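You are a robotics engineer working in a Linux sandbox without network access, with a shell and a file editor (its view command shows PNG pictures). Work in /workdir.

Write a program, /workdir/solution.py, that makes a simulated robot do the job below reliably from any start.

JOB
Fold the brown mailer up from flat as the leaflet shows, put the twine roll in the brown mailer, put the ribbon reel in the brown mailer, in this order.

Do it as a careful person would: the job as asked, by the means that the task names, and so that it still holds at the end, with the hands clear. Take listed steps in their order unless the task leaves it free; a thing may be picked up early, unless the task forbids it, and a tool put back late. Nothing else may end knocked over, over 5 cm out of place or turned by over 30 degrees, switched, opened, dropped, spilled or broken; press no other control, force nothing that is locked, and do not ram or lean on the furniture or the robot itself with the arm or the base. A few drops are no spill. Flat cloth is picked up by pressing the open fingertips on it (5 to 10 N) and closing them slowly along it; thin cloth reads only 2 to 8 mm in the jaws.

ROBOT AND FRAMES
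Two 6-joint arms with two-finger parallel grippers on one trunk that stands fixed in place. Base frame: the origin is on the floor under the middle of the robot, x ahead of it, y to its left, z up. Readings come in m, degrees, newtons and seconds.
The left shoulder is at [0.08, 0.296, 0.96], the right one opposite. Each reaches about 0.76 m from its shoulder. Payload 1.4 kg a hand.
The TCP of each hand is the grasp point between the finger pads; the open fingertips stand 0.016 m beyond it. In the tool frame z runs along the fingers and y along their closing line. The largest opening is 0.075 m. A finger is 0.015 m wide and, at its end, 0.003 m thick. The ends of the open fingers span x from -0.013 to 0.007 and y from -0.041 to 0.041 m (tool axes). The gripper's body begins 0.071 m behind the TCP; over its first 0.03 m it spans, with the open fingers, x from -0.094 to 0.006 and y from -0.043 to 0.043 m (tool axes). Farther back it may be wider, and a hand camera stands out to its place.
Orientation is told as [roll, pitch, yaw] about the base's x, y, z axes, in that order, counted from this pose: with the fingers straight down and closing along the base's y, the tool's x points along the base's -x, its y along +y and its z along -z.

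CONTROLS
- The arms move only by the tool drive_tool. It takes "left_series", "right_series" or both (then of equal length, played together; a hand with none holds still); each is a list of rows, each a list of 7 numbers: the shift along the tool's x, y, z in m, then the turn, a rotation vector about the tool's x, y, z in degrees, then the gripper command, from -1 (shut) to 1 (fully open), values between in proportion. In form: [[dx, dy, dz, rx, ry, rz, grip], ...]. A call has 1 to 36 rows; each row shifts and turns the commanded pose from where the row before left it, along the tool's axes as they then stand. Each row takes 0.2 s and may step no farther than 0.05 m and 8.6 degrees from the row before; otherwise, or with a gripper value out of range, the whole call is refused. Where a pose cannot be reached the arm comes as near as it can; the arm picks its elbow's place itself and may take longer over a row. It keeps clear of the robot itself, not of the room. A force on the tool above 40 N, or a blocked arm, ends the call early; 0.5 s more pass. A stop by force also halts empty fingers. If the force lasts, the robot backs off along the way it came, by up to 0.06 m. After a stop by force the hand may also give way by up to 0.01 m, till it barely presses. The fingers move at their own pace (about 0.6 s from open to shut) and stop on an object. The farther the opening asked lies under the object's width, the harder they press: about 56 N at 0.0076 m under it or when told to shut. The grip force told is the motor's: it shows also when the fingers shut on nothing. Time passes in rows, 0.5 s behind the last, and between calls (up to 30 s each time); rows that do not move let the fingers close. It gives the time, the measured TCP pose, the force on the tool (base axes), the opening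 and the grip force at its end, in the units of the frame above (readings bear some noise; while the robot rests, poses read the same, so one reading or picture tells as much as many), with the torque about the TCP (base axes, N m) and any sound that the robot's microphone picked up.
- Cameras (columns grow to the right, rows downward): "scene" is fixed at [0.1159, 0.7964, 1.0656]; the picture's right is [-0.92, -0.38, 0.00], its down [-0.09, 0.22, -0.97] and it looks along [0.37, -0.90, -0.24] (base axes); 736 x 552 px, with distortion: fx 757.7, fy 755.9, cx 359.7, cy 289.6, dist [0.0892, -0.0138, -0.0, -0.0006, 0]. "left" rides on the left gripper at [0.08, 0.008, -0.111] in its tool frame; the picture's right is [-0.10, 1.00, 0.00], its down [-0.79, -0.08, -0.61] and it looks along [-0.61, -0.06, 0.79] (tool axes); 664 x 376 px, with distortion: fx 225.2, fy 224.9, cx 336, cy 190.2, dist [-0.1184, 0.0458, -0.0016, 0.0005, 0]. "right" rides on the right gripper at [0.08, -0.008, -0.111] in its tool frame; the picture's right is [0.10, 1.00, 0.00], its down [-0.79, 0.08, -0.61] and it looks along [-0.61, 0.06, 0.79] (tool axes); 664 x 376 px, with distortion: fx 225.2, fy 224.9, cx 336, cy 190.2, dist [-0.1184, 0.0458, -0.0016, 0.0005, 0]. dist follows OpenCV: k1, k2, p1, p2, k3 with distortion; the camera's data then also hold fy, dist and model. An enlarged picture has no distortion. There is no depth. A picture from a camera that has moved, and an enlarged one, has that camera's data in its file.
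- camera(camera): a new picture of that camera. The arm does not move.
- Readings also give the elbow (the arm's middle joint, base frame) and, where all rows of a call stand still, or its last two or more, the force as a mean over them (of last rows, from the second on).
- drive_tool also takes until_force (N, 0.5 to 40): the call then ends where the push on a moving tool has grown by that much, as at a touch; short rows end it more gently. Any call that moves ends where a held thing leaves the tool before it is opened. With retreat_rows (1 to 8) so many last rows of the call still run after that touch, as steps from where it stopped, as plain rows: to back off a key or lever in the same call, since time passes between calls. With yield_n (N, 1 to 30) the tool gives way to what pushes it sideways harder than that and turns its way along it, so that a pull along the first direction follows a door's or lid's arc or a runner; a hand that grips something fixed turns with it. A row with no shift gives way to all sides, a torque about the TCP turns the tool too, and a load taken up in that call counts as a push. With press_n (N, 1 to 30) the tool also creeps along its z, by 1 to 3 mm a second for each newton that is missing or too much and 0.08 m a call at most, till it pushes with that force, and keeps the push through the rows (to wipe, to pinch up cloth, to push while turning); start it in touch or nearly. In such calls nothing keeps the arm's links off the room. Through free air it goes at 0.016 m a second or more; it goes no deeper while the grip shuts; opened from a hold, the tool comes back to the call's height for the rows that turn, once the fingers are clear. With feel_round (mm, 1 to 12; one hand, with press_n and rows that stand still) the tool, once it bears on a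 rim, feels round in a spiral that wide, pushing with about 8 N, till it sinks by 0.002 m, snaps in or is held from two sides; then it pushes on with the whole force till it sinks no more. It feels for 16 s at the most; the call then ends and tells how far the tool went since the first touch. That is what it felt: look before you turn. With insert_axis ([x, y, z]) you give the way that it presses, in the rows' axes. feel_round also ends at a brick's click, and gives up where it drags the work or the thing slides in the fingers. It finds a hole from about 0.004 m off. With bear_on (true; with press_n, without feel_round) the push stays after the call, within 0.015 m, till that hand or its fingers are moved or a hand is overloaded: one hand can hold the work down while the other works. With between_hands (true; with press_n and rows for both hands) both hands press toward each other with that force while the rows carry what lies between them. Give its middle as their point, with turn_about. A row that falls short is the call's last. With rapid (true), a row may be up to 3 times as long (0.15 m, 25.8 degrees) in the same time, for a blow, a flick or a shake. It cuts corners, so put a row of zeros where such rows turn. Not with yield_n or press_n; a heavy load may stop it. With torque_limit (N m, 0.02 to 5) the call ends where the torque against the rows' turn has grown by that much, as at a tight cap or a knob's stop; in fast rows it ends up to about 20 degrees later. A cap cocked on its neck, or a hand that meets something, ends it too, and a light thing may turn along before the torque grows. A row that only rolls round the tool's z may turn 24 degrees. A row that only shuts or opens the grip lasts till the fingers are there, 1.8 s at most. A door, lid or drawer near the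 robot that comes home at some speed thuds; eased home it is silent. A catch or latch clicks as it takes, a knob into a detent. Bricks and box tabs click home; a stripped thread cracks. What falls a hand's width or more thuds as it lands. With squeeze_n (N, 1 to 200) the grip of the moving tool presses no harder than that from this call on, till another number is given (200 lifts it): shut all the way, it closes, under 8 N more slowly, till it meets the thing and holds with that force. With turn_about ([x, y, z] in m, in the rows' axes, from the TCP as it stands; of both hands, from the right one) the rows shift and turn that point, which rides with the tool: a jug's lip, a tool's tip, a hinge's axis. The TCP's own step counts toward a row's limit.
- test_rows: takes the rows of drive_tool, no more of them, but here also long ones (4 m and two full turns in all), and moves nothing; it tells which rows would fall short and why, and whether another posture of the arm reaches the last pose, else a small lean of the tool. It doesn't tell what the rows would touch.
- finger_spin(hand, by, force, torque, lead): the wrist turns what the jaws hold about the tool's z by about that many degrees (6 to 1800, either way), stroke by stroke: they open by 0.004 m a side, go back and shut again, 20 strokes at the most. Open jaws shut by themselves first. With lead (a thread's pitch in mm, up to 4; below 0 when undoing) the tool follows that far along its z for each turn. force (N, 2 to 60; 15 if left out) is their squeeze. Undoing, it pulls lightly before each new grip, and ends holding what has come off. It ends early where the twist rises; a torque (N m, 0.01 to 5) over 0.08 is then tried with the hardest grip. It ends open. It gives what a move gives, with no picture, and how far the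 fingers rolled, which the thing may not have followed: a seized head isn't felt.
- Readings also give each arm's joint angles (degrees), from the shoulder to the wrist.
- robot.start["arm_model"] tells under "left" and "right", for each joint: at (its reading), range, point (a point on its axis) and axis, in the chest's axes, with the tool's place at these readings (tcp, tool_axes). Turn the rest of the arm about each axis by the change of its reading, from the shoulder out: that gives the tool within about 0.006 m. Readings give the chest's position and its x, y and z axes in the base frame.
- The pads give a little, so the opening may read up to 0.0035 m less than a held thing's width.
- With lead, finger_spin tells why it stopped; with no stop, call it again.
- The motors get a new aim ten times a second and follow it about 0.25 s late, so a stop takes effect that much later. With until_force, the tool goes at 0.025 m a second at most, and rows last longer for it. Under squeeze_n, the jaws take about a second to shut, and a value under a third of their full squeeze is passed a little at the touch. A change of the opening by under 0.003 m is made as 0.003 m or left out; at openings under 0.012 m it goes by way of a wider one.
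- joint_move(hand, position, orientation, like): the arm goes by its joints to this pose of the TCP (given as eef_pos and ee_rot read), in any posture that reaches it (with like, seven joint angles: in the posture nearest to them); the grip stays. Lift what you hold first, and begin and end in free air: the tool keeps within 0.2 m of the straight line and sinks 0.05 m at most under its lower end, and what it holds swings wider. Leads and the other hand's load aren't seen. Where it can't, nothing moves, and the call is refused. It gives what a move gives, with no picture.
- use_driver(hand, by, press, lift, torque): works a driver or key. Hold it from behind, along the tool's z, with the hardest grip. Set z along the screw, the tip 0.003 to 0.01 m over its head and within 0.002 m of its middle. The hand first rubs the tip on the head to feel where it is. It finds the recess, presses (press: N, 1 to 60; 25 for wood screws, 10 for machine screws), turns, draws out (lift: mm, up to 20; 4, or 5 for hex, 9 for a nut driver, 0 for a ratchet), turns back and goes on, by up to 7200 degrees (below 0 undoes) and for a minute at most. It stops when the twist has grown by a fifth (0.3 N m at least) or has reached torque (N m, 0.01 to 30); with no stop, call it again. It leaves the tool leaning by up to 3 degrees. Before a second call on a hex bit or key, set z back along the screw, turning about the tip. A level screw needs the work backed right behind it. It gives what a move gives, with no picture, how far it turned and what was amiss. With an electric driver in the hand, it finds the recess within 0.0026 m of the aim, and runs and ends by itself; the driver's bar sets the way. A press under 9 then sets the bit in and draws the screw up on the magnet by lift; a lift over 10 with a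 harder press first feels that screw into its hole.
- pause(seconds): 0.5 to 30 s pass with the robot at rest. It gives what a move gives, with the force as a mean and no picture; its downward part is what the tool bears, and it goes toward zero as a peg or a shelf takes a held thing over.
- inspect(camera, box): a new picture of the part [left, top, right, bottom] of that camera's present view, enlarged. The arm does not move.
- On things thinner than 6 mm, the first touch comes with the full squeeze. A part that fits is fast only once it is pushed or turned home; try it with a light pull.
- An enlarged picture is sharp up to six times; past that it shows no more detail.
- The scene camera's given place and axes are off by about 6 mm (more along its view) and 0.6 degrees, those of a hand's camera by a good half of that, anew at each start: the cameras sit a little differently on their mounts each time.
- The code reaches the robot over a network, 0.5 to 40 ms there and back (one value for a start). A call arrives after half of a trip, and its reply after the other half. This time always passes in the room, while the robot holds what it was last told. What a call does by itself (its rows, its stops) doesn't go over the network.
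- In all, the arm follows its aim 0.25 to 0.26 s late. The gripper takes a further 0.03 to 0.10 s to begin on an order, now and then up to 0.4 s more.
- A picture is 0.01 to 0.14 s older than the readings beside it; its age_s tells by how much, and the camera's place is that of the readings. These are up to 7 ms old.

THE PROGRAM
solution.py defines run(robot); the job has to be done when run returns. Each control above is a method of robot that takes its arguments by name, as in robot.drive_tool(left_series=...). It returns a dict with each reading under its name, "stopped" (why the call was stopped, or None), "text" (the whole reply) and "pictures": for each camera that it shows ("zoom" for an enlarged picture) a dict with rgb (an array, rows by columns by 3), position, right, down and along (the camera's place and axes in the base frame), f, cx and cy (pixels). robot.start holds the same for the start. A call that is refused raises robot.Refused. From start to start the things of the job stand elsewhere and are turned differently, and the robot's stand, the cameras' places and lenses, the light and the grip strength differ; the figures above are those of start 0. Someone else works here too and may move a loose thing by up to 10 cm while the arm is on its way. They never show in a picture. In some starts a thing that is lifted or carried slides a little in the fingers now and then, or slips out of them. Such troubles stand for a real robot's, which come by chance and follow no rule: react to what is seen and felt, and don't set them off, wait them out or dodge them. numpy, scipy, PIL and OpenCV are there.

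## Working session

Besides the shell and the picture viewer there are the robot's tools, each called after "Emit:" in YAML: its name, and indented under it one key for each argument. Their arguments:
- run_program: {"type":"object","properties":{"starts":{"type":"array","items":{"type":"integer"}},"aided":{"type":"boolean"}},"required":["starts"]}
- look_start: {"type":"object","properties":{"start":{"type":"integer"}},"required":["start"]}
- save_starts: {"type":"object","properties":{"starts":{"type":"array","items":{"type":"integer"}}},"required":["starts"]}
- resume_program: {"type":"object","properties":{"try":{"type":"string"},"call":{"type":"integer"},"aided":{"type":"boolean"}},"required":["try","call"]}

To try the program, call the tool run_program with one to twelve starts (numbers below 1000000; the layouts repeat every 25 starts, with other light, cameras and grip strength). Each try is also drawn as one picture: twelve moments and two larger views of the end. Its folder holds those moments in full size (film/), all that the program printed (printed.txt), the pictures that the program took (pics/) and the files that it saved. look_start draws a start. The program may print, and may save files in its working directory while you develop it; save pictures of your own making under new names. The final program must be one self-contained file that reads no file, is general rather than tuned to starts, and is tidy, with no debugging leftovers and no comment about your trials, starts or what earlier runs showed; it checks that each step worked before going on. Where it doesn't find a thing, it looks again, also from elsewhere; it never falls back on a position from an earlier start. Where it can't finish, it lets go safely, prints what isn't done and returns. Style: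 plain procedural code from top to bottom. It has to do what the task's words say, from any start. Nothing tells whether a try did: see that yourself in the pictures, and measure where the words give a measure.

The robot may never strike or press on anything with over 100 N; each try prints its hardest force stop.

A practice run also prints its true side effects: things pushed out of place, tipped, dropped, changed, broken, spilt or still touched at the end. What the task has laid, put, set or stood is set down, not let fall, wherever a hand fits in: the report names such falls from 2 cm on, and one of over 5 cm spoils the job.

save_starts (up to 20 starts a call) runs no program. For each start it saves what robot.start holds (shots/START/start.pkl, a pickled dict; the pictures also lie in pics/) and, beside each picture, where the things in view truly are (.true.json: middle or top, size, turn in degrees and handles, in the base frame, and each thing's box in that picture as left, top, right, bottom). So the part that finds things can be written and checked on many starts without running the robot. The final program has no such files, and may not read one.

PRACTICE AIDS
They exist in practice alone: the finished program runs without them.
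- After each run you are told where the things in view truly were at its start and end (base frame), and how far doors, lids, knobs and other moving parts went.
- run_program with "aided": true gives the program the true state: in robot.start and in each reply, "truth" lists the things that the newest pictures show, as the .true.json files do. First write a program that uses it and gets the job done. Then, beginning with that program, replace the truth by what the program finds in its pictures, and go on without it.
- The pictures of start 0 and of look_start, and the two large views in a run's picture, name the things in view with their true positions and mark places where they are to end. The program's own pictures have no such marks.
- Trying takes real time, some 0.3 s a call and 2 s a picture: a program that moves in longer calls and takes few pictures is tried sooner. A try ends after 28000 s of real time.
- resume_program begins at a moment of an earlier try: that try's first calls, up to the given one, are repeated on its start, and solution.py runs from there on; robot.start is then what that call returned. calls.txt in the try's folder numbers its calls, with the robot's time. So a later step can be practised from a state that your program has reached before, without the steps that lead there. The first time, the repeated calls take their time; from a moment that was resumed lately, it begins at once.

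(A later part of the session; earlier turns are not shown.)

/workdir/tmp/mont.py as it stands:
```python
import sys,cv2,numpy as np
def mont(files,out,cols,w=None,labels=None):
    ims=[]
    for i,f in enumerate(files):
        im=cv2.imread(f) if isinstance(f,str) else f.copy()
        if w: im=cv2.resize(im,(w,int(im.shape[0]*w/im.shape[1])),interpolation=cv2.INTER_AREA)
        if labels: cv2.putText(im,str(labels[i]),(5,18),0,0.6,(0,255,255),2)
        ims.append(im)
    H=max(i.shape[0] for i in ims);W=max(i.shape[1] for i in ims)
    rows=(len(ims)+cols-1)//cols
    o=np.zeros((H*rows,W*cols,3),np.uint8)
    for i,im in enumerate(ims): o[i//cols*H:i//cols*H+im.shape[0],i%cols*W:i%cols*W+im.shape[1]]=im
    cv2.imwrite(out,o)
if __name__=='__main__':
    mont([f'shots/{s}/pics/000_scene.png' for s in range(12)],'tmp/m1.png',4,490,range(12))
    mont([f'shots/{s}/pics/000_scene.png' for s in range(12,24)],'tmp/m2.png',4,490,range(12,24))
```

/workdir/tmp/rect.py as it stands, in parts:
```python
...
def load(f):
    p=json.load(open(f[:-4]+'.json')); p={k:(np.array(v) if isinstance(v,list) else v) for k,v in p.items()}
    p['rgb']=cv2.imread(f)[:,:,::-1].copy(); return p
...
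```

```bash
cd /workdir; ls; wc -l dev/*; cat dev/base.py dev/kin.py
```

```text
dev
pics
runs
shots
solution.py
start0
tmp
   13 dev/aid.py
   63 dev/base.py
   13 dev/dbg.py
   10 dev/e1.py
   34 dev/e2.py
   22 dev/e3.py
   26 dev/e4.py
   26 dev/e5.py
   34 dev/e6.py
   15 dev/e7.py
   32 dev/kin.py
   36 dev/mot.py
  155 dev/vis.py
  479 total
import numpy as np, cv2, pickle
from scipy.spatial.transform import Rotation as Rot
R0=np.diag([-1.,1.,-1.])
def rpy2R(r): return Rot.from_euler('xyz',r,degrees=True).as_matrix()@R0
def R2rpy(R): return Rot.from_matrix(R@R0).as_euler('xyz',degrees=True)
def rv(v): return Rot.from_rotvec(np.radians(v)).as_matrix()
def torv(R): return np.degrees(Rot.from_matrix(R).as_rotvec())
def A(*v): return np.array(v,float)
S={}
def init(robot):
    S['robot']=robot; S['last']=robot.start; S['cmd']={}; S['grip']={}
    for h in ('left','right'):
        S['cmd'][h]=meas(h); S['grip'][h]=robot.start[h+'_width']/0.0375-1
        S['grip'][h]=float(np.clip(S['grip'][h],-1,1))
def meas(h):
    r=S['last']; return np.array(r[h+'_eef_pos']),rpy2R(r[h+'_ee_rot'])
def force(h): return np.array(S['last'].get(h+'_mean force',S['last'][h+'_ft_force']))
def jmove(h,p,R,like=None):
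    kw={} if like is None else dict(like=list(like))
    S['last']=S['robot'].joint_move(hand=h,position=[float(x) for x in p],orientation=[float(x) for x in R2rpy(R)],**kw)
    S['cmd'][h]=(np.array(p,float),R.copy())
    return S['last']
def rows(h,way,step=0.03,turn=8):
    p,R=S['cmd'][h]; out=[]
    for w in way:
        q,Q=np.array(w[0],float),w[1]
        if len(w)>2: S['grip'][h]=w[2]
        d=torv(R.T@Q); n=int(max(1,np.ceil(np.linalg.norm(q-p)/step-1e-6),np.ceil(np.linalg.norm(d)/turn-1e-6)))
        dp=(q-p)/n
        for i in range(n):
            out.append([float(x) for x in (*(R.T@dp),*(d/n),S['grip'][h])]); R=R@rv(d/n)
        p,R=q,Q
    S['cmd'][h]=(p,R)
    return out
def drive(left=None,right=None,step=0.03,turn=8,still=0,**kw):
    ser={h:rows(h,w,step,turn) for h,w in (('left',left),('right',right)) if w is not None}
    n=max(len(s) for s in ser.values())+still
    for h,s in ser.items(): s+=[[0,0,0,0,0,0,S['grip'][h]]]*(n-len(s))
    for i in range(0,n,36):
        r=S['last']=S['robot'].drive_tool(**{h+'_series':s[i:i+36] for h,s in ser.items()},**kw)
        if r['stopped']:
            print('STOP',r['stopped'][:70])
            for h in ser: S['cmd'][h]=meas(h)
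            break
    return r
def go(h,*way,**kw): return drive(**{h:list(way)},**kw)
def grip(h,g,**kw): return go(h,(*S['cmd'][h],g),**kw)
def project(pic,P):
    P=np.atleast_2d(P)-pic['position']; z=P@pic['along']; x=P@pic['right']/z; y=P@pic['down']/z
    if 'dist' in pic:
        k1,k2,p1,p2,k3=pic['dist']; r2=x*x+y*y; g=1+k1*r2+k2*r2*r2
        x,y=x*g+2*p1*x*y+p2*(r2+2*x*x),y*g+p1*(r2+2*y*y)+2*p2*x*y
    return np.stack([pic['f']*x+pic['cx'],pic.get('fy',pic['f'])*y+pic['cy']],1)
def zoom(cam,P,rad):
    pic=S['robot'].start['pictures'][cam] if cam=='scene' and 'scene' not in S else S[cam]
    c=project(pic,P)[0]; w=rad*pic['f']/((np.array(P)-pic['position'])@pic['along'])
    H,W=pic['rgb'].shape[:2]; h=w*H/W
    c=np.clip(c,[w,h],[W-w,H-h])
    r=S['robot'].inspect(camera=cam,box=[int(c[0]-w),int(c[1]-h),int(c[0]+w),int(c[1]+h)])
    S['tr']=r.get('truth')
    return r['pictures']['zoom']
def snap(cam):
    r=S['robot'].camera(camera=cam); S['tr']=r.get('truth'); S[cam]=r['pictures'][cam]; return S[cam]
JJ=[0,1,3,4,5,6]
def arm_init(start):
    S['arm']={}
    C=np.array(start['chest axes']).T; c=np.array(start['chest position'])
    for h,m in start['arm_model'].items():
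        ax=np.array(m['axis'])[JJ]@C.T; ax/=np.linalg.norm(ax,axis=1)[:,None]
        S['arm'][h]=dict(at=np.array(m['at'])[JJ],rng=np.array(m['range'])[JJ],pt=np.array(m['point'])[JJ]@C.T+c,ax=ax,
            p=C@np.array(m['tcp'])+c,R=Rot.from_matrix(C@np.array(m['tool_axes']).T).as_matrix())
def fk(h,q,full=False):
    m=S['arm'][h]; R=np.eye(3); t=np.zeros(3); pts=[]; axs=[]
    for a,p,d in zip(m['ax'],m['pt'],np.radians(q-m['at'])):
        pts.append(R@p+t); axs.append(R@a)
        Q=cv2.Rodrigues(a*d)[0]; t=t+R@(p-Q@p); R=R@Q
    if full: return R@m['p']+t,R@m['R'],np.array(pts),np.array(axs)
    return R@m['p']+t,R@m['R']
def ik(h,p,R,q0=None):
    m=S['arm'][h]; s=1 if h=='right' else -1
    if q0 is None:
        az=np.degrees(np.arctan2(p[1]-m['pt'][0][1],p[0]-m['pt'][0][0]))
        q0=A(s*az,40,90,50,90,0); Rq=fk(h,q0)[1]; d=Rq.T@R
        q0[5]=np.degrees(np.arctan2(d[1,0]-d[0,1],d[0,0]+d[1,1]))*s
    q=np.array(q0,float)
    for i in range(40):
        P,Q,pts,axs=fk(h,q,True)
        e=np.r_[p-P,0.2*cv2.Rodrigues(R@Q.T)[0].ravel()]
        if np.linalg.norm(e)<1e-4: break
        J=np.vstack([np.cross(axs,P-pts).T,0.2*axs.T])
        dq=np.degrees(J.T@np.linalg.solve(J@J.T+1e-4*np.eye(6),e)); q+=dq*min(1,25/np.abs(dq).max())
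    q=(q+180)%360-180
    mar=np.minimum(q-m['rng'][:,0],m['rng'][:,1]-q)
    return q,(mar.min() if np.linalg.norm(e)<1e-3 else -99)
def joints(h): return np.array(S['last'][h+'_joint angles'])[JJ]
```

```bash
cd /workdir; cat dev/mot.py dev/aid.py dev/e6.py; cat dev/vis.py dev/dbg.py
```

```text
def aim(d,y):
    d=A(*d); d/=np.linalg.norm(d); y=A(*y); y-=d*(y@d); y/=np.linalg.norm(y)
    return np.stack([np.cross(y,d),y,d],1)
def shift(h,q,pose,sign):
    p0,Q0=fk(h,q); p1,Q1=fk(h,q+sign*S['dq'][h])
    return pose[0]+p1-p0,Q1@Q0.T@pose[1]
def here(h): return shift(h,joints(h),meas(h),1)
KJ=A(80,80,80,10,10,10)
def order(h,p,R,F=None,pt=None):
    q,m=ik(h,p,R)
    if m<1: print('  !! reach',h,np.round(q),round(m))
    dq=-S['dq'][h]
    P,Q,pts,axs=fk(h,q,True)
    if F is not None: dq=dq+np.degrees(np.cross(axs,pt-pts)@F/KJ)
    p1,Q1=fk(h,q+dq)
    return p+p1-P,Q1@Q.T@R
def W(*u): return S['X'][1]+S['X'][0]@A(*u)/1000
def U(p): return S['X'][0].T@(p-S['X'][1])*1000
def best(h,u,R):
    return max((R,R@rv([0,0,180])),key=lambda Q: ik(h,W(*u),S['X'][0]@Q)[1])
def wp(h,u,R,tip=(-4,0,16),g=None,F=None):
    Rw=S['X'][0]@R; o=order(h,W(*u)-Rw@A(*tip)/1000,Rw,None if F is None else S['X'][0]@A(*F),W(*u))
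    return o if g is None else (*o,g)
def at(h,tip=(-4,0,16)):
    p,R=here(h); return U(p+R@A(*tip)/1000)
def rep(tag,h=None,tip=(-4,0,16)):
    T=truth(); m=T.get('brown mailer')
    s=' '.join(f"{v}{T['brown mailer '+k]['now']:.0f}" for k,v in SH.items() if 'brown mailer '+k in T and abs(T['brown mailer '+k]['now'])>0.6)
    e=''
    if h: e=f" {h[0]}:{np.round(at(h,tip),1).tolist()} f{np.round(S['X'][0].T@force(h)).astype(int).tolist()}"
    snd=[l for l in S['last']['text'].split('\n') if 'sound' in l or 'heard' in l]
    ms=''
    if m:
        d=np.round(U(A(*m['centre']))-[0,0,1.5]).astype(int); dy=(m['yaw']-torv(S['X'][0])[2]+180)%360-180
        if np.abs(d).max()>1 or abs(dy)>1 or m['tilt']: ms=f"M{d.tolist()} y{dy:.0f} t{m['tilt']}"
    print(tag,'|',s,'|',ms,e,*snd)
SH={'front wall':'F','back wall':'B','lid':'lid','tuck flap':'tuck','left front ear':'lfe','right front ear':'rfe','left back ear':'lbe','right back ear':'rbe','left outer wall':'lo','left wall top':'lt','left inner wall':'li','right outer wall':'ro','right wall top':'rt','right inner wall':'ri','left lid wing':'lw','right lid wing':'rw'}
def truth():
    return {t['name']:t for t in (S['last'].get('truth') or S.get('tr') or [])}
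def tpose():
    m=truth()['brown mailer']; return np.array(m['centre'][:2]+[0.74]),rv([0,0,m['yaw']])
def rep(tag,h=None):
    T=truth(); m=T.get('brown mailer')
    s=' '.join(f"{v}{T['brown mailer '+k]['now']:.0f}" for k,v in SH.items() if 'brown mailer '+k in T and abs(T['brown mailer '+k]['now'])>0.6)
    e=''
    if h and m:
        c,M=tpose(); e=f" {h[0]}:{np.round(M.T@(meas(h)[0]-c)*1000).astype(int).tolist()} f{np.round(M.T@force(h)).astype(int).tolist()}"
    snd=[l for l in S['last']['text'].split('\n') if 'sound' in l or 'heard' in l]
    print(tag,'|',s,'|',(m['centre'],m['yaw'],m['tilt']) if m else '',e,*snd)
def run(robot):
    init(robot); arm_init(robot.start)
    S['dq']={'left':A(0.42,0.41,-0.15,0.71,2.04,0.95),'right':A(-0.69,0.79,-0.7,2.3,0.89,1.49)}
    S['X']=(rv([0,0,-76]),A(.405,.015,.74))
    RL=best('left',(-40,0,0),aim((0.5,-0.1,-1),(0,1,0))); hp=(-30,0,1)
    jmove('left',*wp('left',(-30,0,80),RL))
    go('left',wp('left',(-30,0,8),RL),still=1)
    go('left',wp('left',hp,RL,F=(0,0,-2)),step=.004,still=1)
    go('left',wp('left',hp,RL,F=(0,0,-25)),step=.004,still=1); rep('Lpress','left')
    a=np.radians(15); RR=best('right',(60,-100,0),aim((-.0,np.sin(a),-np.cos(a)),(0,1,0))); sg=-np.sign(RR[1,1]); tip=(-4,sg*20,16); g=40/37.5-1
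    u=60
    jmove('right',*wp('right',(u+40,-118,70),RR,tip)); snap('right')
    go('right',wp('right',(u,-111,50),RR,tip,g),wp('right',(u,-111,5),RR,tip,g))
    go('right',wp('right',(u,-111,-1),RR,tip,F=(0,0,-2)),step=.003,still=1); rep(f'down','right',tip)
    go('right',wp('right',(u,-103,-1),RR,tip,F=(0,2,-1.5)),step=.003,still=1); rep(f'touch','right',tip)
    go('right',wp('right',(u,-103,-1),RR,tip,F=(0,7,-1.5)),step=.003,still=1); rep(f'push','right',tip)
    for z in (0,2,4,6,8,10,12):
        go('right',wp('right',(u,-103,z),RR,tip,F=(0,7,1.5)),step=0.001); rep(f'  z{z}','right',tip)
        if at('right',tip)[2]>12: break
    for v in (-80,-65,-55,-45):
        go('right',wp('right',(u,v,24),RR,tip),step=0.003,still=1); rep(f'v{v}','right',tip)
        go('right',wp('right',(u,-95,20),RR,tip),step=0.008,still=1); rep(f'   back')
    S['last']=robot.pause(seconds=30); rep('30s')
    snap('right')
    go('right',wp('right',(u,-120,20),RR,tip),wp('right',(150,-120,60),RR,tip))
    a=np.radians(20); RR=best('right',(200,-25,0),aim((-np.sin(a),0,-np.cos(a)),(1,0,0))); sg=np.sign(RR[0,1]); tip=(-4,sg*37.5,16); g=1;v=-22
    go('right',wp('right',(206,v,50),RR,tip,g),wp('right',(206,v,5),RR,tip,g))
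    go('right',wp('right',(206,v,-1),RR,tip,F=(0,0,-2)),step=.003,still=1)
    go('right',wp('right',(197,v,-1),RR,tip,F=(-2,0,-1.5)),step=.003,still=1)
    go('right',wp('right',(197,v,-1),RR,tip,F=(-5,0,-1.5)),step=.003,still=1); rep(f'push','right',tip)
    for uu,z,f in ((197,10,5),(194,20,4),(185,30,2),(150,35,0),(130,40,0),(110,40,0)):
        go('right',wp('right',(uu,v,z),RR,tip,F=(-f,0,0)),step=0.002); rep(f'  {uu} {z}','right',tip)
    snap('right');snap('left')
    go('right',wp('right',(190,v,20),RR,tip),step=0.01,still=2); rep(f'  back','right',tip)
TABLE=0.74
THICK=0.003
def blank():
    ear=[(85,54.4),(127.6,54.6),(131.3,58.5),(131.3,86.5),(106.6,100.5),(85,102.2)]
    wing=[(77,107),(83.9,108.2),(91.4,111.7),(99.5,118.5),(107.6,128.1),(120.1,148.7),(120,180.8),(77,196.6)]
    tuck=[(72,204.5),(72,228),(70.6,236.1),(65.8,243.4),(58.6,248),(50.6,249.7)]
    notch=[(10.9,-104),(9.6,-98.6),(5.5,-94.6),(0,-93.2)]
    def both(half): return half+[(-u,v) for u,v in half[::-1] if u]
    P={'base':(None,(0,0),(1,0),both([(88.2,-51.5),(88.2,51.5)])),
       'front':('base',(0,-51.5),(-1,0),both(notch[::-1][:]+[(85,-104),(85,-51.5)])),
       'back':('base',(0,51.5),(1,0),both([(84.8,51.5),(84.8,104.5)])),
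       'lid':('back',(0,104.5),(1,0),both([(77,104.5),(77,204.5)])),
       'tuck':('lid',(0,204.5),(1,0),both(tuck))}
    for n,s in (('left',-1),('right',1)):
        for name,parent,u0,poly in (
            ('front ear','front',85,[(u,-v) for u,v in ear]),('back ear','back',85,ear),('wing','lid',77,wing),
            ('outer','base',88.2,[(88.2,-51.5),(94,-52.7),(141.3,-52.7),(141.3,52.7),(94,52.7),(88.2,51.5)]),
            ('top',n+' outer',141.3,[(141.3,-48.8),(148.2,-48.4),(148.2,48.4),(141.3,48.8)]),
            ('inner',n+' top',148.2,[(148.2,-48.4),(197.8,-45.6),(197.8,-10),(200.6,-8),(200.6,8),(197.8,10),(197.8,45.6),(148.2,48.4)])):
            P[n+' '+name]=(parent,(s*u0,0),(0,-s),[(s*u,v) for u,v in poly])
    out={}
    for n,(parent,pt,ax,poly) in P.items():
        poly=np.array(poly)/1000
        if np.sum(poly[:,0]*np.roll(poly[:,1],-1)-poly[:,1]*np.roll(poly[:,0],-1))<0: poly=poly[::-1]
        loops=[poly]
        if n=='base': loops+=[(A([-2.35,10.85],[2.35,10.85],[2.35,-10.85],[-2.35,-10.85])+[u,0])/1000 for u in (-81.2,81.2)]
        pts=[];tan=[]
        for loop in loops:
            for a,b in zip(loop,np.roll(loop,-1,0)):
                L=np.linalg.norm(b-a); k=max(1,int(round(L/0.004)))
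                pts+=[a+(b-a)*(i+.5)/k for i in range(k)]; tan+=[(b-a)/L]*k
        z=lambda q,h: np.c_[q,np.full(len(q),h)]
        out[n]=dict(parent=parent,pt=A(pt[0]/1000,pt[1]/1000,THICK/2),ax=A(*ax,0),loops=[z(l,THICK/2) for l in loops],
                    pts=z(np.array(pts),THICK/2),tan=z(np.array(tan),0),chain=([] if parent is None else out[parent]['chain']+[n]))
    return out
BLANK=blank()
def panels(ang,X=None):
    T={}
    for n,p in BLANK.items():
        if p['parent'] is None: T[n]=(np.eye(3),np.zeros(3)) if X is None else X; continue
        R,t=T[p['parent']]; Q=cv2.Rodrigues(p['ax']*np.radians(ang.get(n,0.)))[0]
        T[n]=(R@Q,t+R@(p['pt']-Q@p['pt']))
    return T
def rays(pic,px):
    K=A([pic['f'],0,pic['cx']],[0,pic.get('fy',pic['f']),pic['cy']],[0,0,1])
    q=cv2.undistortPointsIter(np.array(px,float).reshape(-1,1,2),K,np.array(pic.get('dist',np.zeros(5)),float),None,None,(3,20,1e-6))[:,0]
    return q[:,:1]*pic['right']+q[:,1:]*pic['down']+pic['along']
def seen(pic,P,margin=0):
    d=np.atleast_2d(P)-pic['position']; z=d@pic['along']; H,W=pic['rgb'].shape[:2]
    q=project(pic,P)
    return (z>0.02)&(np.linalg.norm(d,axis=1)<2.4*z)&(q[:,0]>margin)&(q[:,0]<W-1-margin)&(q[:,1]>margin)&(q[:,1]<H-1-margin)
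def colours(pic):
    if 'warm' not in pic:
        im=cv2.GaussianBlur(pic['rgb'].astype(np.float32),(0,0),0.8)
        L=np.log(im+3)-np.log(pic.get('white',np.ones(3))).astype(np.float32)
        pic['warm']=L[...,0]-L[...,2]; pic['red']=L[...,0]-L[...,1]; pic['light']=im.mean(2)
        pic['card']=np.clip((pic['warm']+0.02)/0.38,0,1)*np.clip((0.52-pic['red'])/0.2,0,1)
    return pic
def pick(im,q):
    q=np.asarray(q,np.float32); s=q.shape[:-1]; q=q.reshape(s[0],-1,2)
    return cv2.remap(im,q[...,0],q[...,1],cv2.INTER_LINEAR,borderMode=cv2.BORDER_REPLICATE).reshape(s)
def outline_mask(pic,T):
    m=np.zeros(pic['rgb'].shape[:2],np.uint8)
    for n,p in BLANK.items():
        R,t=T[n]
        for side in (-.5,.5):
            polys=[]
            for l in p['loops']:
                l=(l[:,None]+(np.roll(l,-1,0)-l)[:,None]*np.arange(6)[None,:,None]/6).reshape(-1,3)
                P=(l+A(0,0,side*THICK))@R.T+t; d=P-pic['position']; z=d@pic['along']
                P=P+np.maximum(np.linalg.norm(d-z[:,None]*pic['along'],axis=1)/2.3+1e-3-z,0)[:,None]*pic['along']
                polys.append(np.round(project(pic,P)*8).astype(np.int32))
            cv2.fillPoly(m,polys,1,shift=3)
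    return m.astype(np.float32)
def edge_matches(pic,T,reach):
    colours(pic); mask=outline_mask(pic,T)
    names=[];P=[];N=[];Tn=[];Z=[]
    for n,p in BLANK.items():
        R,t=T[n]; P.append(p['pts']@R.T+t); Tn.append(p['tan']@R.T); Z.append(np.tile(R[:,2],(len(p['pts']),1))); names+=[n]*len(p['pts'])
    P,Tn,Z,names=np.vstack(P),np.vstack(Tn),np.vstack(Z),np.array(names); N=np.cross(Tn,Z)
    ok=seen(pic,P,4); P,Tn,Z,N,names=P[ok],Tn[ok],Z[ok],N[ok],names[ok]
    if len(P)<5: return P,np.zeros((0,2)),np.zeros((0,2)),names
    view=np.cross(Tn,P-pic['position']); view*=np.sign(np.sum(view*N,1))[:,None]
    P=P+Z*(np.sign(np.sum(view*Z,1))*THICK/2)[:,None]
    q=project(pic,P); n=project(pic,P+1e-4*view/np.linalg.norm(view,axis=1)[:,None])-q
    t=project(pic,P+1e-4*Tn)-q; t/=np.linalg.norm(t,axis=1)[:,None]+1e-12
    n-=t*np.sum(n*t,1)[:,None]; n/=np.linalg.norm(n,axis=1)[:,None]+1e-12
    ok=(pick(mask,q+2.5*n)<.3)&(pick(mask,q+4*n)<.3)&(pick(mask,q-2*n)>.5)
    P,q,n,t,names=P[ok],q[ok],n[ok],t[ok],names[ok]
    if len(P)<5: return P,q,n,names
    w=4; s=np.arange(-reach-w,reach+w+.1,.5); k=2*w
    Q=q[:,None]+s[None,:,None]*n[:,None]
    prof=sum(pick(pic['card'],Q+j*t[:,None]) for j in (-1.5,0,1.5))/3
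    cs=np.cumsum(np.c_[np.zeros(len(P)),prof],1); i=np.arange(k,len(s)-k)
    inside=(cs[:,i]-cs[:,i-k])/k; outside=(cs[:,i+k+1]-cs[:,i+1])/k
    step=inside-outside
    best=np.argmax(step*(1-0.3*(s[i]/reach)**2),1); r=np.arange(len(P)); c=i[best]
    win=prof[r[:,None],c[:,None]+np.arange(-k,k+1)]
    hi,lo=win[:,:3].mean(1),win[:,-3:].mean(1)
    at=s[c]+0.5*(np.clip((win-lo[:,None])/np.maximum(hi-lo,.05)[:,None],0,1).sum(1)-k-.5)
    e=q+at[:,None]*n
    H,W=mask.shape
    lit_out,lit_in=pick(pic['light'],e+5*n),pick(pic['light'],e-5*n)
    hand=(pick(pic['warm'],e+5*n)>-0.04)&(pick(pic['warm'],e+5*n)<0.3)&(lit_out<0.8*lit_in)
    ok=(step[r,best]>0.4)&(hi>0.6)&~hand&(e[:,0]>4)&(e[:,0]<W-5)&(e[:,1]>4)&(e[:,1]<H-5)
    if 'own' in pic: ok&=pick(pic['own'],e)<0.5
    return P[ok],e[ok],n[ok],names[ok]
def fit(pics,Xs,ang,free={},pose_sd=(0.02,5),reaches=(24,24,16,10,6,4,3,3),share=False):
    ang=dict(ang); a0=dict(ang); Xs=list(Xs); fr=list(free); nb=1 if share else len(pics); n=6*nb+len(fr)
    x=np.zeros(n)
    sd=np.r_[np.tile(np.r_[[pose_sd[0]]*3,[np.radians(pose_sd[1])]*3],nb),np.radians([free[k] for k in fr])]
    for reach in reaches:
        M=[edge_matches(p,panels(ang,Xs[0 if share else i]),int(np.ceil(reach*(max(1,p['f']/400) if reach>4 else 1)))) for i,p in enumerate(pics)]
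        Js=[];rs=[]
        for i,(pic,(P,e,nm,names)) in enumerate(zip(pics,M)):
            if len(P)<5: continue
            b=0 if share else i; T=panels(ang,Xs[b]); q=project(pic,P)
            G=np.stack([np.sum((project(pic,P+1e-5*d)-q)*nm,1)/1e-5 for d in np.eye(3)],1)
            J=np.zeros((len(P),n)); J[:,6*b:6*b+3]=G; J[:,6*b+3:6*b+6]=np.cross(P-pic['position'] if not share else P-pics[0]['position'],G)
            for j,k in enumerate(fr):
                R,t=T[k]; m=np.isin(names,[c for c in BLANK if k in BLANK[c]['chain']])
                J[m,6*nb+j]=np.sum(np.cross(R@BLANK[k]['ax'],P[m]-(R@BLANK[k]['pt']+t))*G[m],1)
            sc=max(1,pic['f']/400)
            Js.append(J/sc); rs.append(np.sum((e-q)*nm,1)/sc)
        if not Js: return Xs,ang,dict(n=0,rms=9,sd={k:99 for k in fr},hits={},M=M)
        J,r=np.vstack(Js),np.concatenate(rs); d=np.zeros(n); sig=max(0.6,reach/6)
        for it in range(8):
            w=1/(1+((r-J@d)/(sig*(3 if it<2 else 1)))**2)**(1 if it<5 else 2)/(3*sig)**2
            Hm=J.T@(J*w[:,None])+np.diag(sd**-2.); d=np.linalg.solve(Hm,J.T@(w*r)-x/sd**2)
        x+=d
        for b in range(nb):
            Q=cv2.Rodrigues(d[6*b+3:6*b+6])[0]; c=pics[b]['position']; R,t=Xs[b]
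            Xs[b]=(Q@R,c+Q@(t-c)+d[6*b:6*b+3])
        for j,k in enumerate(fr): ang[k]=ang.get(k,0.)+np.degrees(d[6*nb+j])
    res=r-J@d; good=np.abs(res)<1.5; C=np.linalg.inv(Hm)
    names=np.concatenate([m[3] for m in M if len(m[0])>=5])[good]
    return Xs,ang,dict(n=int(good.sum()),rms=float(np.sqrt(np.mean(res[good]**2))) if good.any() else 9,all=len(r),
        sd={k:np.degrees(np.sqrt(C[6*nb+j,6*nb+j])) for j,k in enumerate(fr)},hits={k:int(np.sum(names==k)) for k in BLANK},M=M,C=C)
def top_view(pic,layer,z,x0=0.1,x1=0.9,y0=-0.6,y1=0.7,res=0.004):
    X,Y=np.meshgrid(np.arange(x0,x1,res),np.arange(y0,y1,res),indexing='ij')
    P=np.stack([X.ravel(),Y.ravel(),np.full(X.size,z)],1)
    return pick(layer,project(pic,P).reshape(*X.shape,2)),seen(pic,P,2).reshape(X.shape)
def find_flat(pic):
    colours(pic); res=0.004
    dark=(pic['warm']>-0.05)&(pic['warm']<0.2)&(pic['light']<0.75*np.median(pic['light'][pic['card']>0.8]))
    v,ok=top_view(pic,np.where(dark,0,2*pic['card']-1).astype(np.float32),TABLE+THICK)
    v=np.pad(np.where(ok,v,0).astype(np.float32),70); best=(-1e9,)
    for yaw in range(0,360,4):
        R=rv([0,0,yaw]); m=np.zeros((141,141),np.uint8)
        for p in BLANK.values(): cv2.fillPoly(m,[np.round(((p['loops'][0]@R.T)[:,1::-1]/res+70)*8).astype(np.int32)],1,shift=3)
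        k=2.*m-cv2.dilate(m,np.ones((11,11)))
        c=cv2.matchTemplate(v,k.astype(np.float32),cv2.TM_CCORR)/np.abs(k).sum()
        i,j=np.unravel_index(np.argmax(c),c.shape)
        if c[i,j]>best[0]: best=(c[i,j],(R,A(0.1+i*res,-0.6+j*res,TABLE)))
    return best
def draw(pic,X,ang,M=None,k=1):
    im=pic['rgb'].astype(float); g=np.log(0.45)/np.log(max(im.mean(),10)/255); im=(255*(im/255)**min(g,1)).astype(np.uint8)
    im=cv2.resize(im[:,:,::-1],None,fx=k,fy=k); T=panels(ang,X)
    for n,p in BLANK.items():
        R,t=T[n]
        for l in p['loops']:
            l=(l[:,None]+(np.roll(l,-1,0)-l)[:,None]*np.arange(6)[None,:,None]/6).reshape(-1,3)
            P=(l+A(0,0,THICK/2))@R.T+t; ok=seen(pic,P,-30); q=np.round(((project(pic,P)+.5)*k-.5)*8).astype(np.int32)
            for i in range(len(q)):
                if ok[i] and ok[i-1]: cv2.line(im,tuple(map(int,q[i])),tuple(map(int,q[i-1])),(255,255,0),1,cv2.LINE_AA,3)
    if M is not None:
        for e in M[1]: cv2.circle(im,(int((e[0]+.5)*k),int((e[1]+.5)*k)),1,(0,0,255),-1)
    return im
```

```bash
cd /workdir; ls runs; ls runs/014_start10 runs/014_start10/*/ | head -60; cat runs/014_start10/printed.txt; cat shots/10/pics/*scene.true.json 2>/dev/null | head -c 5000; ls shots/10 shots/10/*
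```

```text
002_start1
004_start21
005_start16
006_start17
007_start3
008_start1
009_start10
009_start22
010_start10
011_start10
012_start10
013_start10
014_start10
runs/014_start10:
calls.txt
film
film.png
pics
printed.txt
solution.py

runs/014_start10/film/:
00_0s.png
01_10s.png
02_17s.png
03_29s.png
04_36s.png
05_41s.png
06_47s.png
07_80s.png
08_87s.png
09_99s.png
10_104s.png
11_107s.png

runs/014_start10/pics/:
000_left.json
000_left.png
000_right.json
000_right.png
000_scene.json
000_scene.png
007_right.json
007_right.png
035_right.json
035_right.png
051_right.json
051_right.png
052_left.json
052_left.png
Lpress |  |   l:[-36.7, -3.8, -1.3] f[-1, -5, 26]
down |  |   r:[61.5, -112.7, 0.2] f[0, 0, 3]
touch |  |   r:[61.3, -107.2, 0.6] f[2, -5, 2]
push |  | M[1, 5, 0] y2 t0  r:[66.2, -99.0, 1.6] f[2, -7, 1]
  z0 | F1 | M[1, 6, 0] y2 t0  r:[67.3, -96.7, 2.6] f[0, -1, -2]
  z2 | F1 | M[1, 6, 0] y2 t0  r:[67.6, -96.6, 2.7] f[1, -4, -3]
  z4 | F1 | M[1, 6, 0] y2 t0  r:[67.8, -96.3, 3.5] f[2, -4, -4]
  z6 | F2 | M[1, 6, 0] y2 t0  r:[67.8, -96.3, 3.8] f[1, -4, -6]
  z8 | F2 | M[1, 6, 0] y3 t0  r:[67.9, -96.3, 3.9] f[3, -5, -5]
  z10 | F2 | M[1, 6, 1] y3 t0  r:[67.8, -96.2, 5.0] f[1, -3, -6]
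  z12 | F1 | M[2, 7, 0] y3 t0  r:[68.0, -94.5, 9.0] f[5, -10, -3]
v-80 | F1 | M[2, 7, 0] y3 t0  r:[67.8, -105.8, 16.5] f[-2, -1, -1]
   back | F1 | M[2, 7, 0] y3 t0 
v-65 | F1 | M[2, 7, 0] y3 t0  r:[72.1, -106.3, 18.5] f[2, -11, 2]
   back | F1 | M[2, 7, 0] y3 t0 
v-55 | F1 | M[2, 7, 0] y3 t0  r:[74.5, -106.9, 20.1] f[2, -14, 4]
   back | F1 | M[1, 7, 0] y3 t0 
v-45 | F1 | M[1, 9, 0] y2 t0  r:[76.7, -104.2, 14.8] f[-2, -8, 1]
   back | F1 | M[1, 9, 0] y2 t0 
30s | F1 | M[1, 9, 0] y2 t0 
push | F1 | M[1, 9, 0] y2 t0  r:[200.0, -23.8, -1.1] f[6, -2, 1]
  197 10 | F1 ro2 rt1 ri1 | M[1, 9, 0] y2 t0  r:[199.6, -23.9, 6.4] f[7, 3, -3]
  194 20 | F1 ro4 rt4 ri4 | M[1, 9, 0] y2 t0  r:[198.8, -24.1, 15.9] f[5, 0, -1]
  185 30 | F1 ro7 rt7 ri7 | M[0, 9, 0] y2 t0  r:[196.8, -24.1, 25.7] f[5, 2, -1]
  150 35 | F1 rt22 ri19 | M[0, 10, 0] y2 t0  r:[186.0, -23.9, 34.8] f[7, 1, 2]
  130 40 | F1 rt11 ri67 | M[0, 10, 0] y2 t0  r:[159.2, -24.6, 49.9] f[6, 1, 6]
  110 40 | F1 ro1 rt17 ri108 | M[0, 10, 0] y2 t0  r:[117.6, -24.9, 45.8] f[1, -1, 1]
  back | F1 rt1 ri31 | M[0, 10, 0] y2 t0  r:[193.9, -22.4, 26.3] f[2, -1, 4]
{"time_s": 0.0, "things": [{"name": "brown mailer", "centre": [0.405, 0.015, 0.741], "size": [0.176, 0.103, 0.003], "yaw": -76.0, "tilt": 0, "foot_top_z": [0.74, 0.743], "box": [280, 375, 422, 439]}, {"name": "twine roll", "centre": [0.451, 0.285, 0.759], "size": [0.05, 0.05, 0.038], "yaw": -15.0, "tilt": 0, "foot_top_z": [0.74, 0.778], "box": [291, 315, 322, 344]}, {"name": "brown mailer inside", "top": [0.409, 0.016, 0.743], "size": [0.132, 0.076], "yaw": -76.0}, {"name": "ribbon reel", "centre": [0.593, -0.148, 0.75], "size": [0.054, 0.054, 0.02], "yaw": -171.0, "tilt": 0, "foot_top_z": [0.74, 0.76], "box": [517, 403, 562, 436]}, {"name": "wooden tray", "centre": [0.465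, 0.545, 0.754], "size": [0.235, 0.235, 0.028], "yaw": -90.0, "tilt": 0, "foot_top_z": [0.74, 0.768], "box": [199, 267, 342, 323]}, {"name": "brown mailer left inner wall", "centre": [0.364, 0.184, 0.741], "handles": [[0.36, 0.202, 0.741]], "moves": "turns", "axis": [0.97, 0.24, 0.0], "pivot": [0.37, 0.159, 0.741], "now": -0.0, "shut_open": [90.0, 0.0], "box": [243, 355, 314, 381]}, {"name": "brown mailer right inner wall", "centre": [0.446, -0.154, 0.741], "handles": [[0.451, -0.171, 0.741]], "moves": "turns", "axis": [-0.97, -0.24, 0.0], "pivot": [0.44, -0.128, 0.741], "now": -0.0, "shut_open": [90.0, 0.0], "box": [395, 431, 484, 474]}, {"name": "brown mailer left wall top", "centre": [0.371, 0.156, 0.741], "moves": "turns", "axis": [0.97, 0.24, 0.0], "pivot": [0.372, 0.153, 0.741], "now": -0.0, "shut_open": [90.0, 0.0], "box": [259, 364, 316, 381]}, {"name": "brown mailer right wall top", "centre": [0.439, -0.125, 0.741], "moves": "turns", "axis": [-0.97, -0.24, 0.0], "pivot": [0.439, -0.122, 0.741], "now": -0.0, "shut_open": [90.0, 0.0], "box": [391, 429, 454, 457]}, {"name": "brown mailer right front ear", "centre": [0.356, -0.107, 0.741], "handles": [[0.364, -0.123, 0.741]], "moves": "turns", "axis": [-0.97, -0.24, 0.0], "pivot": [0.349, -0.086, 0.741], "now": -0.0, "shut_open": [90.0, 0.0], "box": [325, 437, 380, 463]}]}shots/10/start.pkl

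shots/10:
pics
start.pkl

shots/10/pics:
000_left.json
000_left.png
000_left.true.json
000_right.json
000_right.png
000_right.true.json
000_scene.json
000_scene.png
000_scene.true.json
```

View /workdir/start0/pics/000_scene.png

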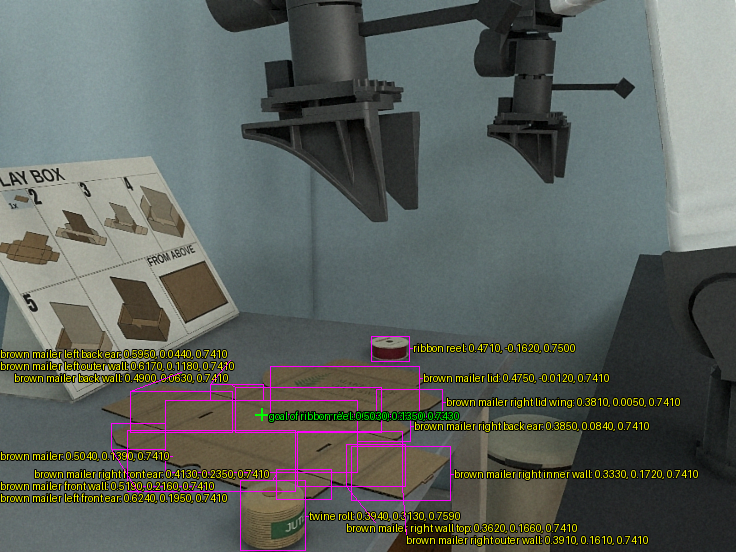

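```bash
cd /workdir; tail -8 runs/014_start10/calls.txt | cut -c1-200; python3 -c "
import pickle
s=pickle.load(open('shots/10/start.pkl','rb'))
print(s.keys()); print(s['arm_model']['right'])
"
```

```text
34 94.4 s drive_tool
35 95.7 s drive_tool
36 98.8 s drive_tool
37 101.6 s drive_tool
38 104.3 s drive_tool
39 104.3 s camera
40 104.4 s camera
41 107.1 s drive_tool
dict_keys(['stopped', 'text', 'time_s', 'left_eef_pos', 'left_ee_rot', 'left_ft_force', 'left_torque', 'left_width', 'left_grip_force', 'left_joint angles', 'left_elbow', 'right_eef_pos', 'right_ee_rot', 'right_ft_force', 'right_torque', 'right_width', 'right_grip_force', 'right_joint angles', 'right_elbow', 'chest position', 'chest axes', 'pictures', 'arm_model'])
{'at': [-31.34, 25.07, 0.0, 80.32, 73.62, 91.07, -31.25], 'range': [[-148.0, 173.0], [-88.0, 118.0], [0.0, 0.0], [2.0, 175.0], [-88.0, 88.0], [2.0, 178.0], [-118.0, 118.0]], 'point': [[0.06, -0.3, -0.0409], [0.0771, -0.3104, 0.0], [0.0771, -0.3104, 0.0], [0.1726, -0.3686, 0.2391], [0.388, -0.4997, 0.2319], [0.4228, -0.5209, 0.1586], [0.3893, -0.5012, 0.1227]], 'axis': [[0.0, 0.0, 1.0], [0.5201, 0.8541, 0.0], [0.0, 0.0, 0.0], [0.5201, 0.8541, 0.0], [0.5201, 0.8541, 0.0], [-0.854, 0.52, -0.0172], [0.0049, -0.0249, -0.9997]], 'slides': [False, False, False, False, False, False, False], 'tcp': [0.3459, -0.5044, -0.0085], 'tool_axes': [[-1.0, 0.0016, -0.005], [0.0017, 0.9997, -0.0249], [0.0049, -0.0249, -0.9997]]}
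```

```bash
cd /workdir; cat tmp/zm.py; python3 tmp/zm.py 014_start10 'film/1*' 2 700
```

```text
import sys,glob,cv2,numpy as np
sys.path.insert(0,'/workdir/tmp')
from mont import mont
run=sys.argv[1] if len(sys.argv)>1 and sys.argv[1]!='-' else sorted(glob.glob('/workdir/runs/*'),key=lambda s:int(s.split('/')[-1].split('_')[0]))[-1]
if not run.startswith('/'): run=glob.glob(f'/workdir/runs/{run}*')[0]
pat=sys.argv[2] if len(sys.argv)>2 else '*'
cols=int(sys.argv[3]) if len(sys.argv)>3 else 4
w=int(sys.argv[4]) if len(sys.argv)>4 else 490
f=[x for x in sorted(glob.glob(f'{run}/pics/{pat}.png')) if '/000_' not in x] if '/' not in pat else sorted(glob.glob(f'{run}/{pat}.png'))
if len(sys.argv)>5: f=eval('f['+sys.argv[5]+']')
ims=[]
for x in f:
    im=cv2.imread(x).astype(float); g=np.log(0.45)/np.log(max(im.mean(),10)/255); ims.append((255*(im/255)**min(g,1)).astype(np.uint8))
mont(ims,'/workdir/tmp/m1.png',cols,w,[x.split('/')[-1][:-4] for x in f]); print(run,len(f))
/workdir/runs/014_start10 2
```

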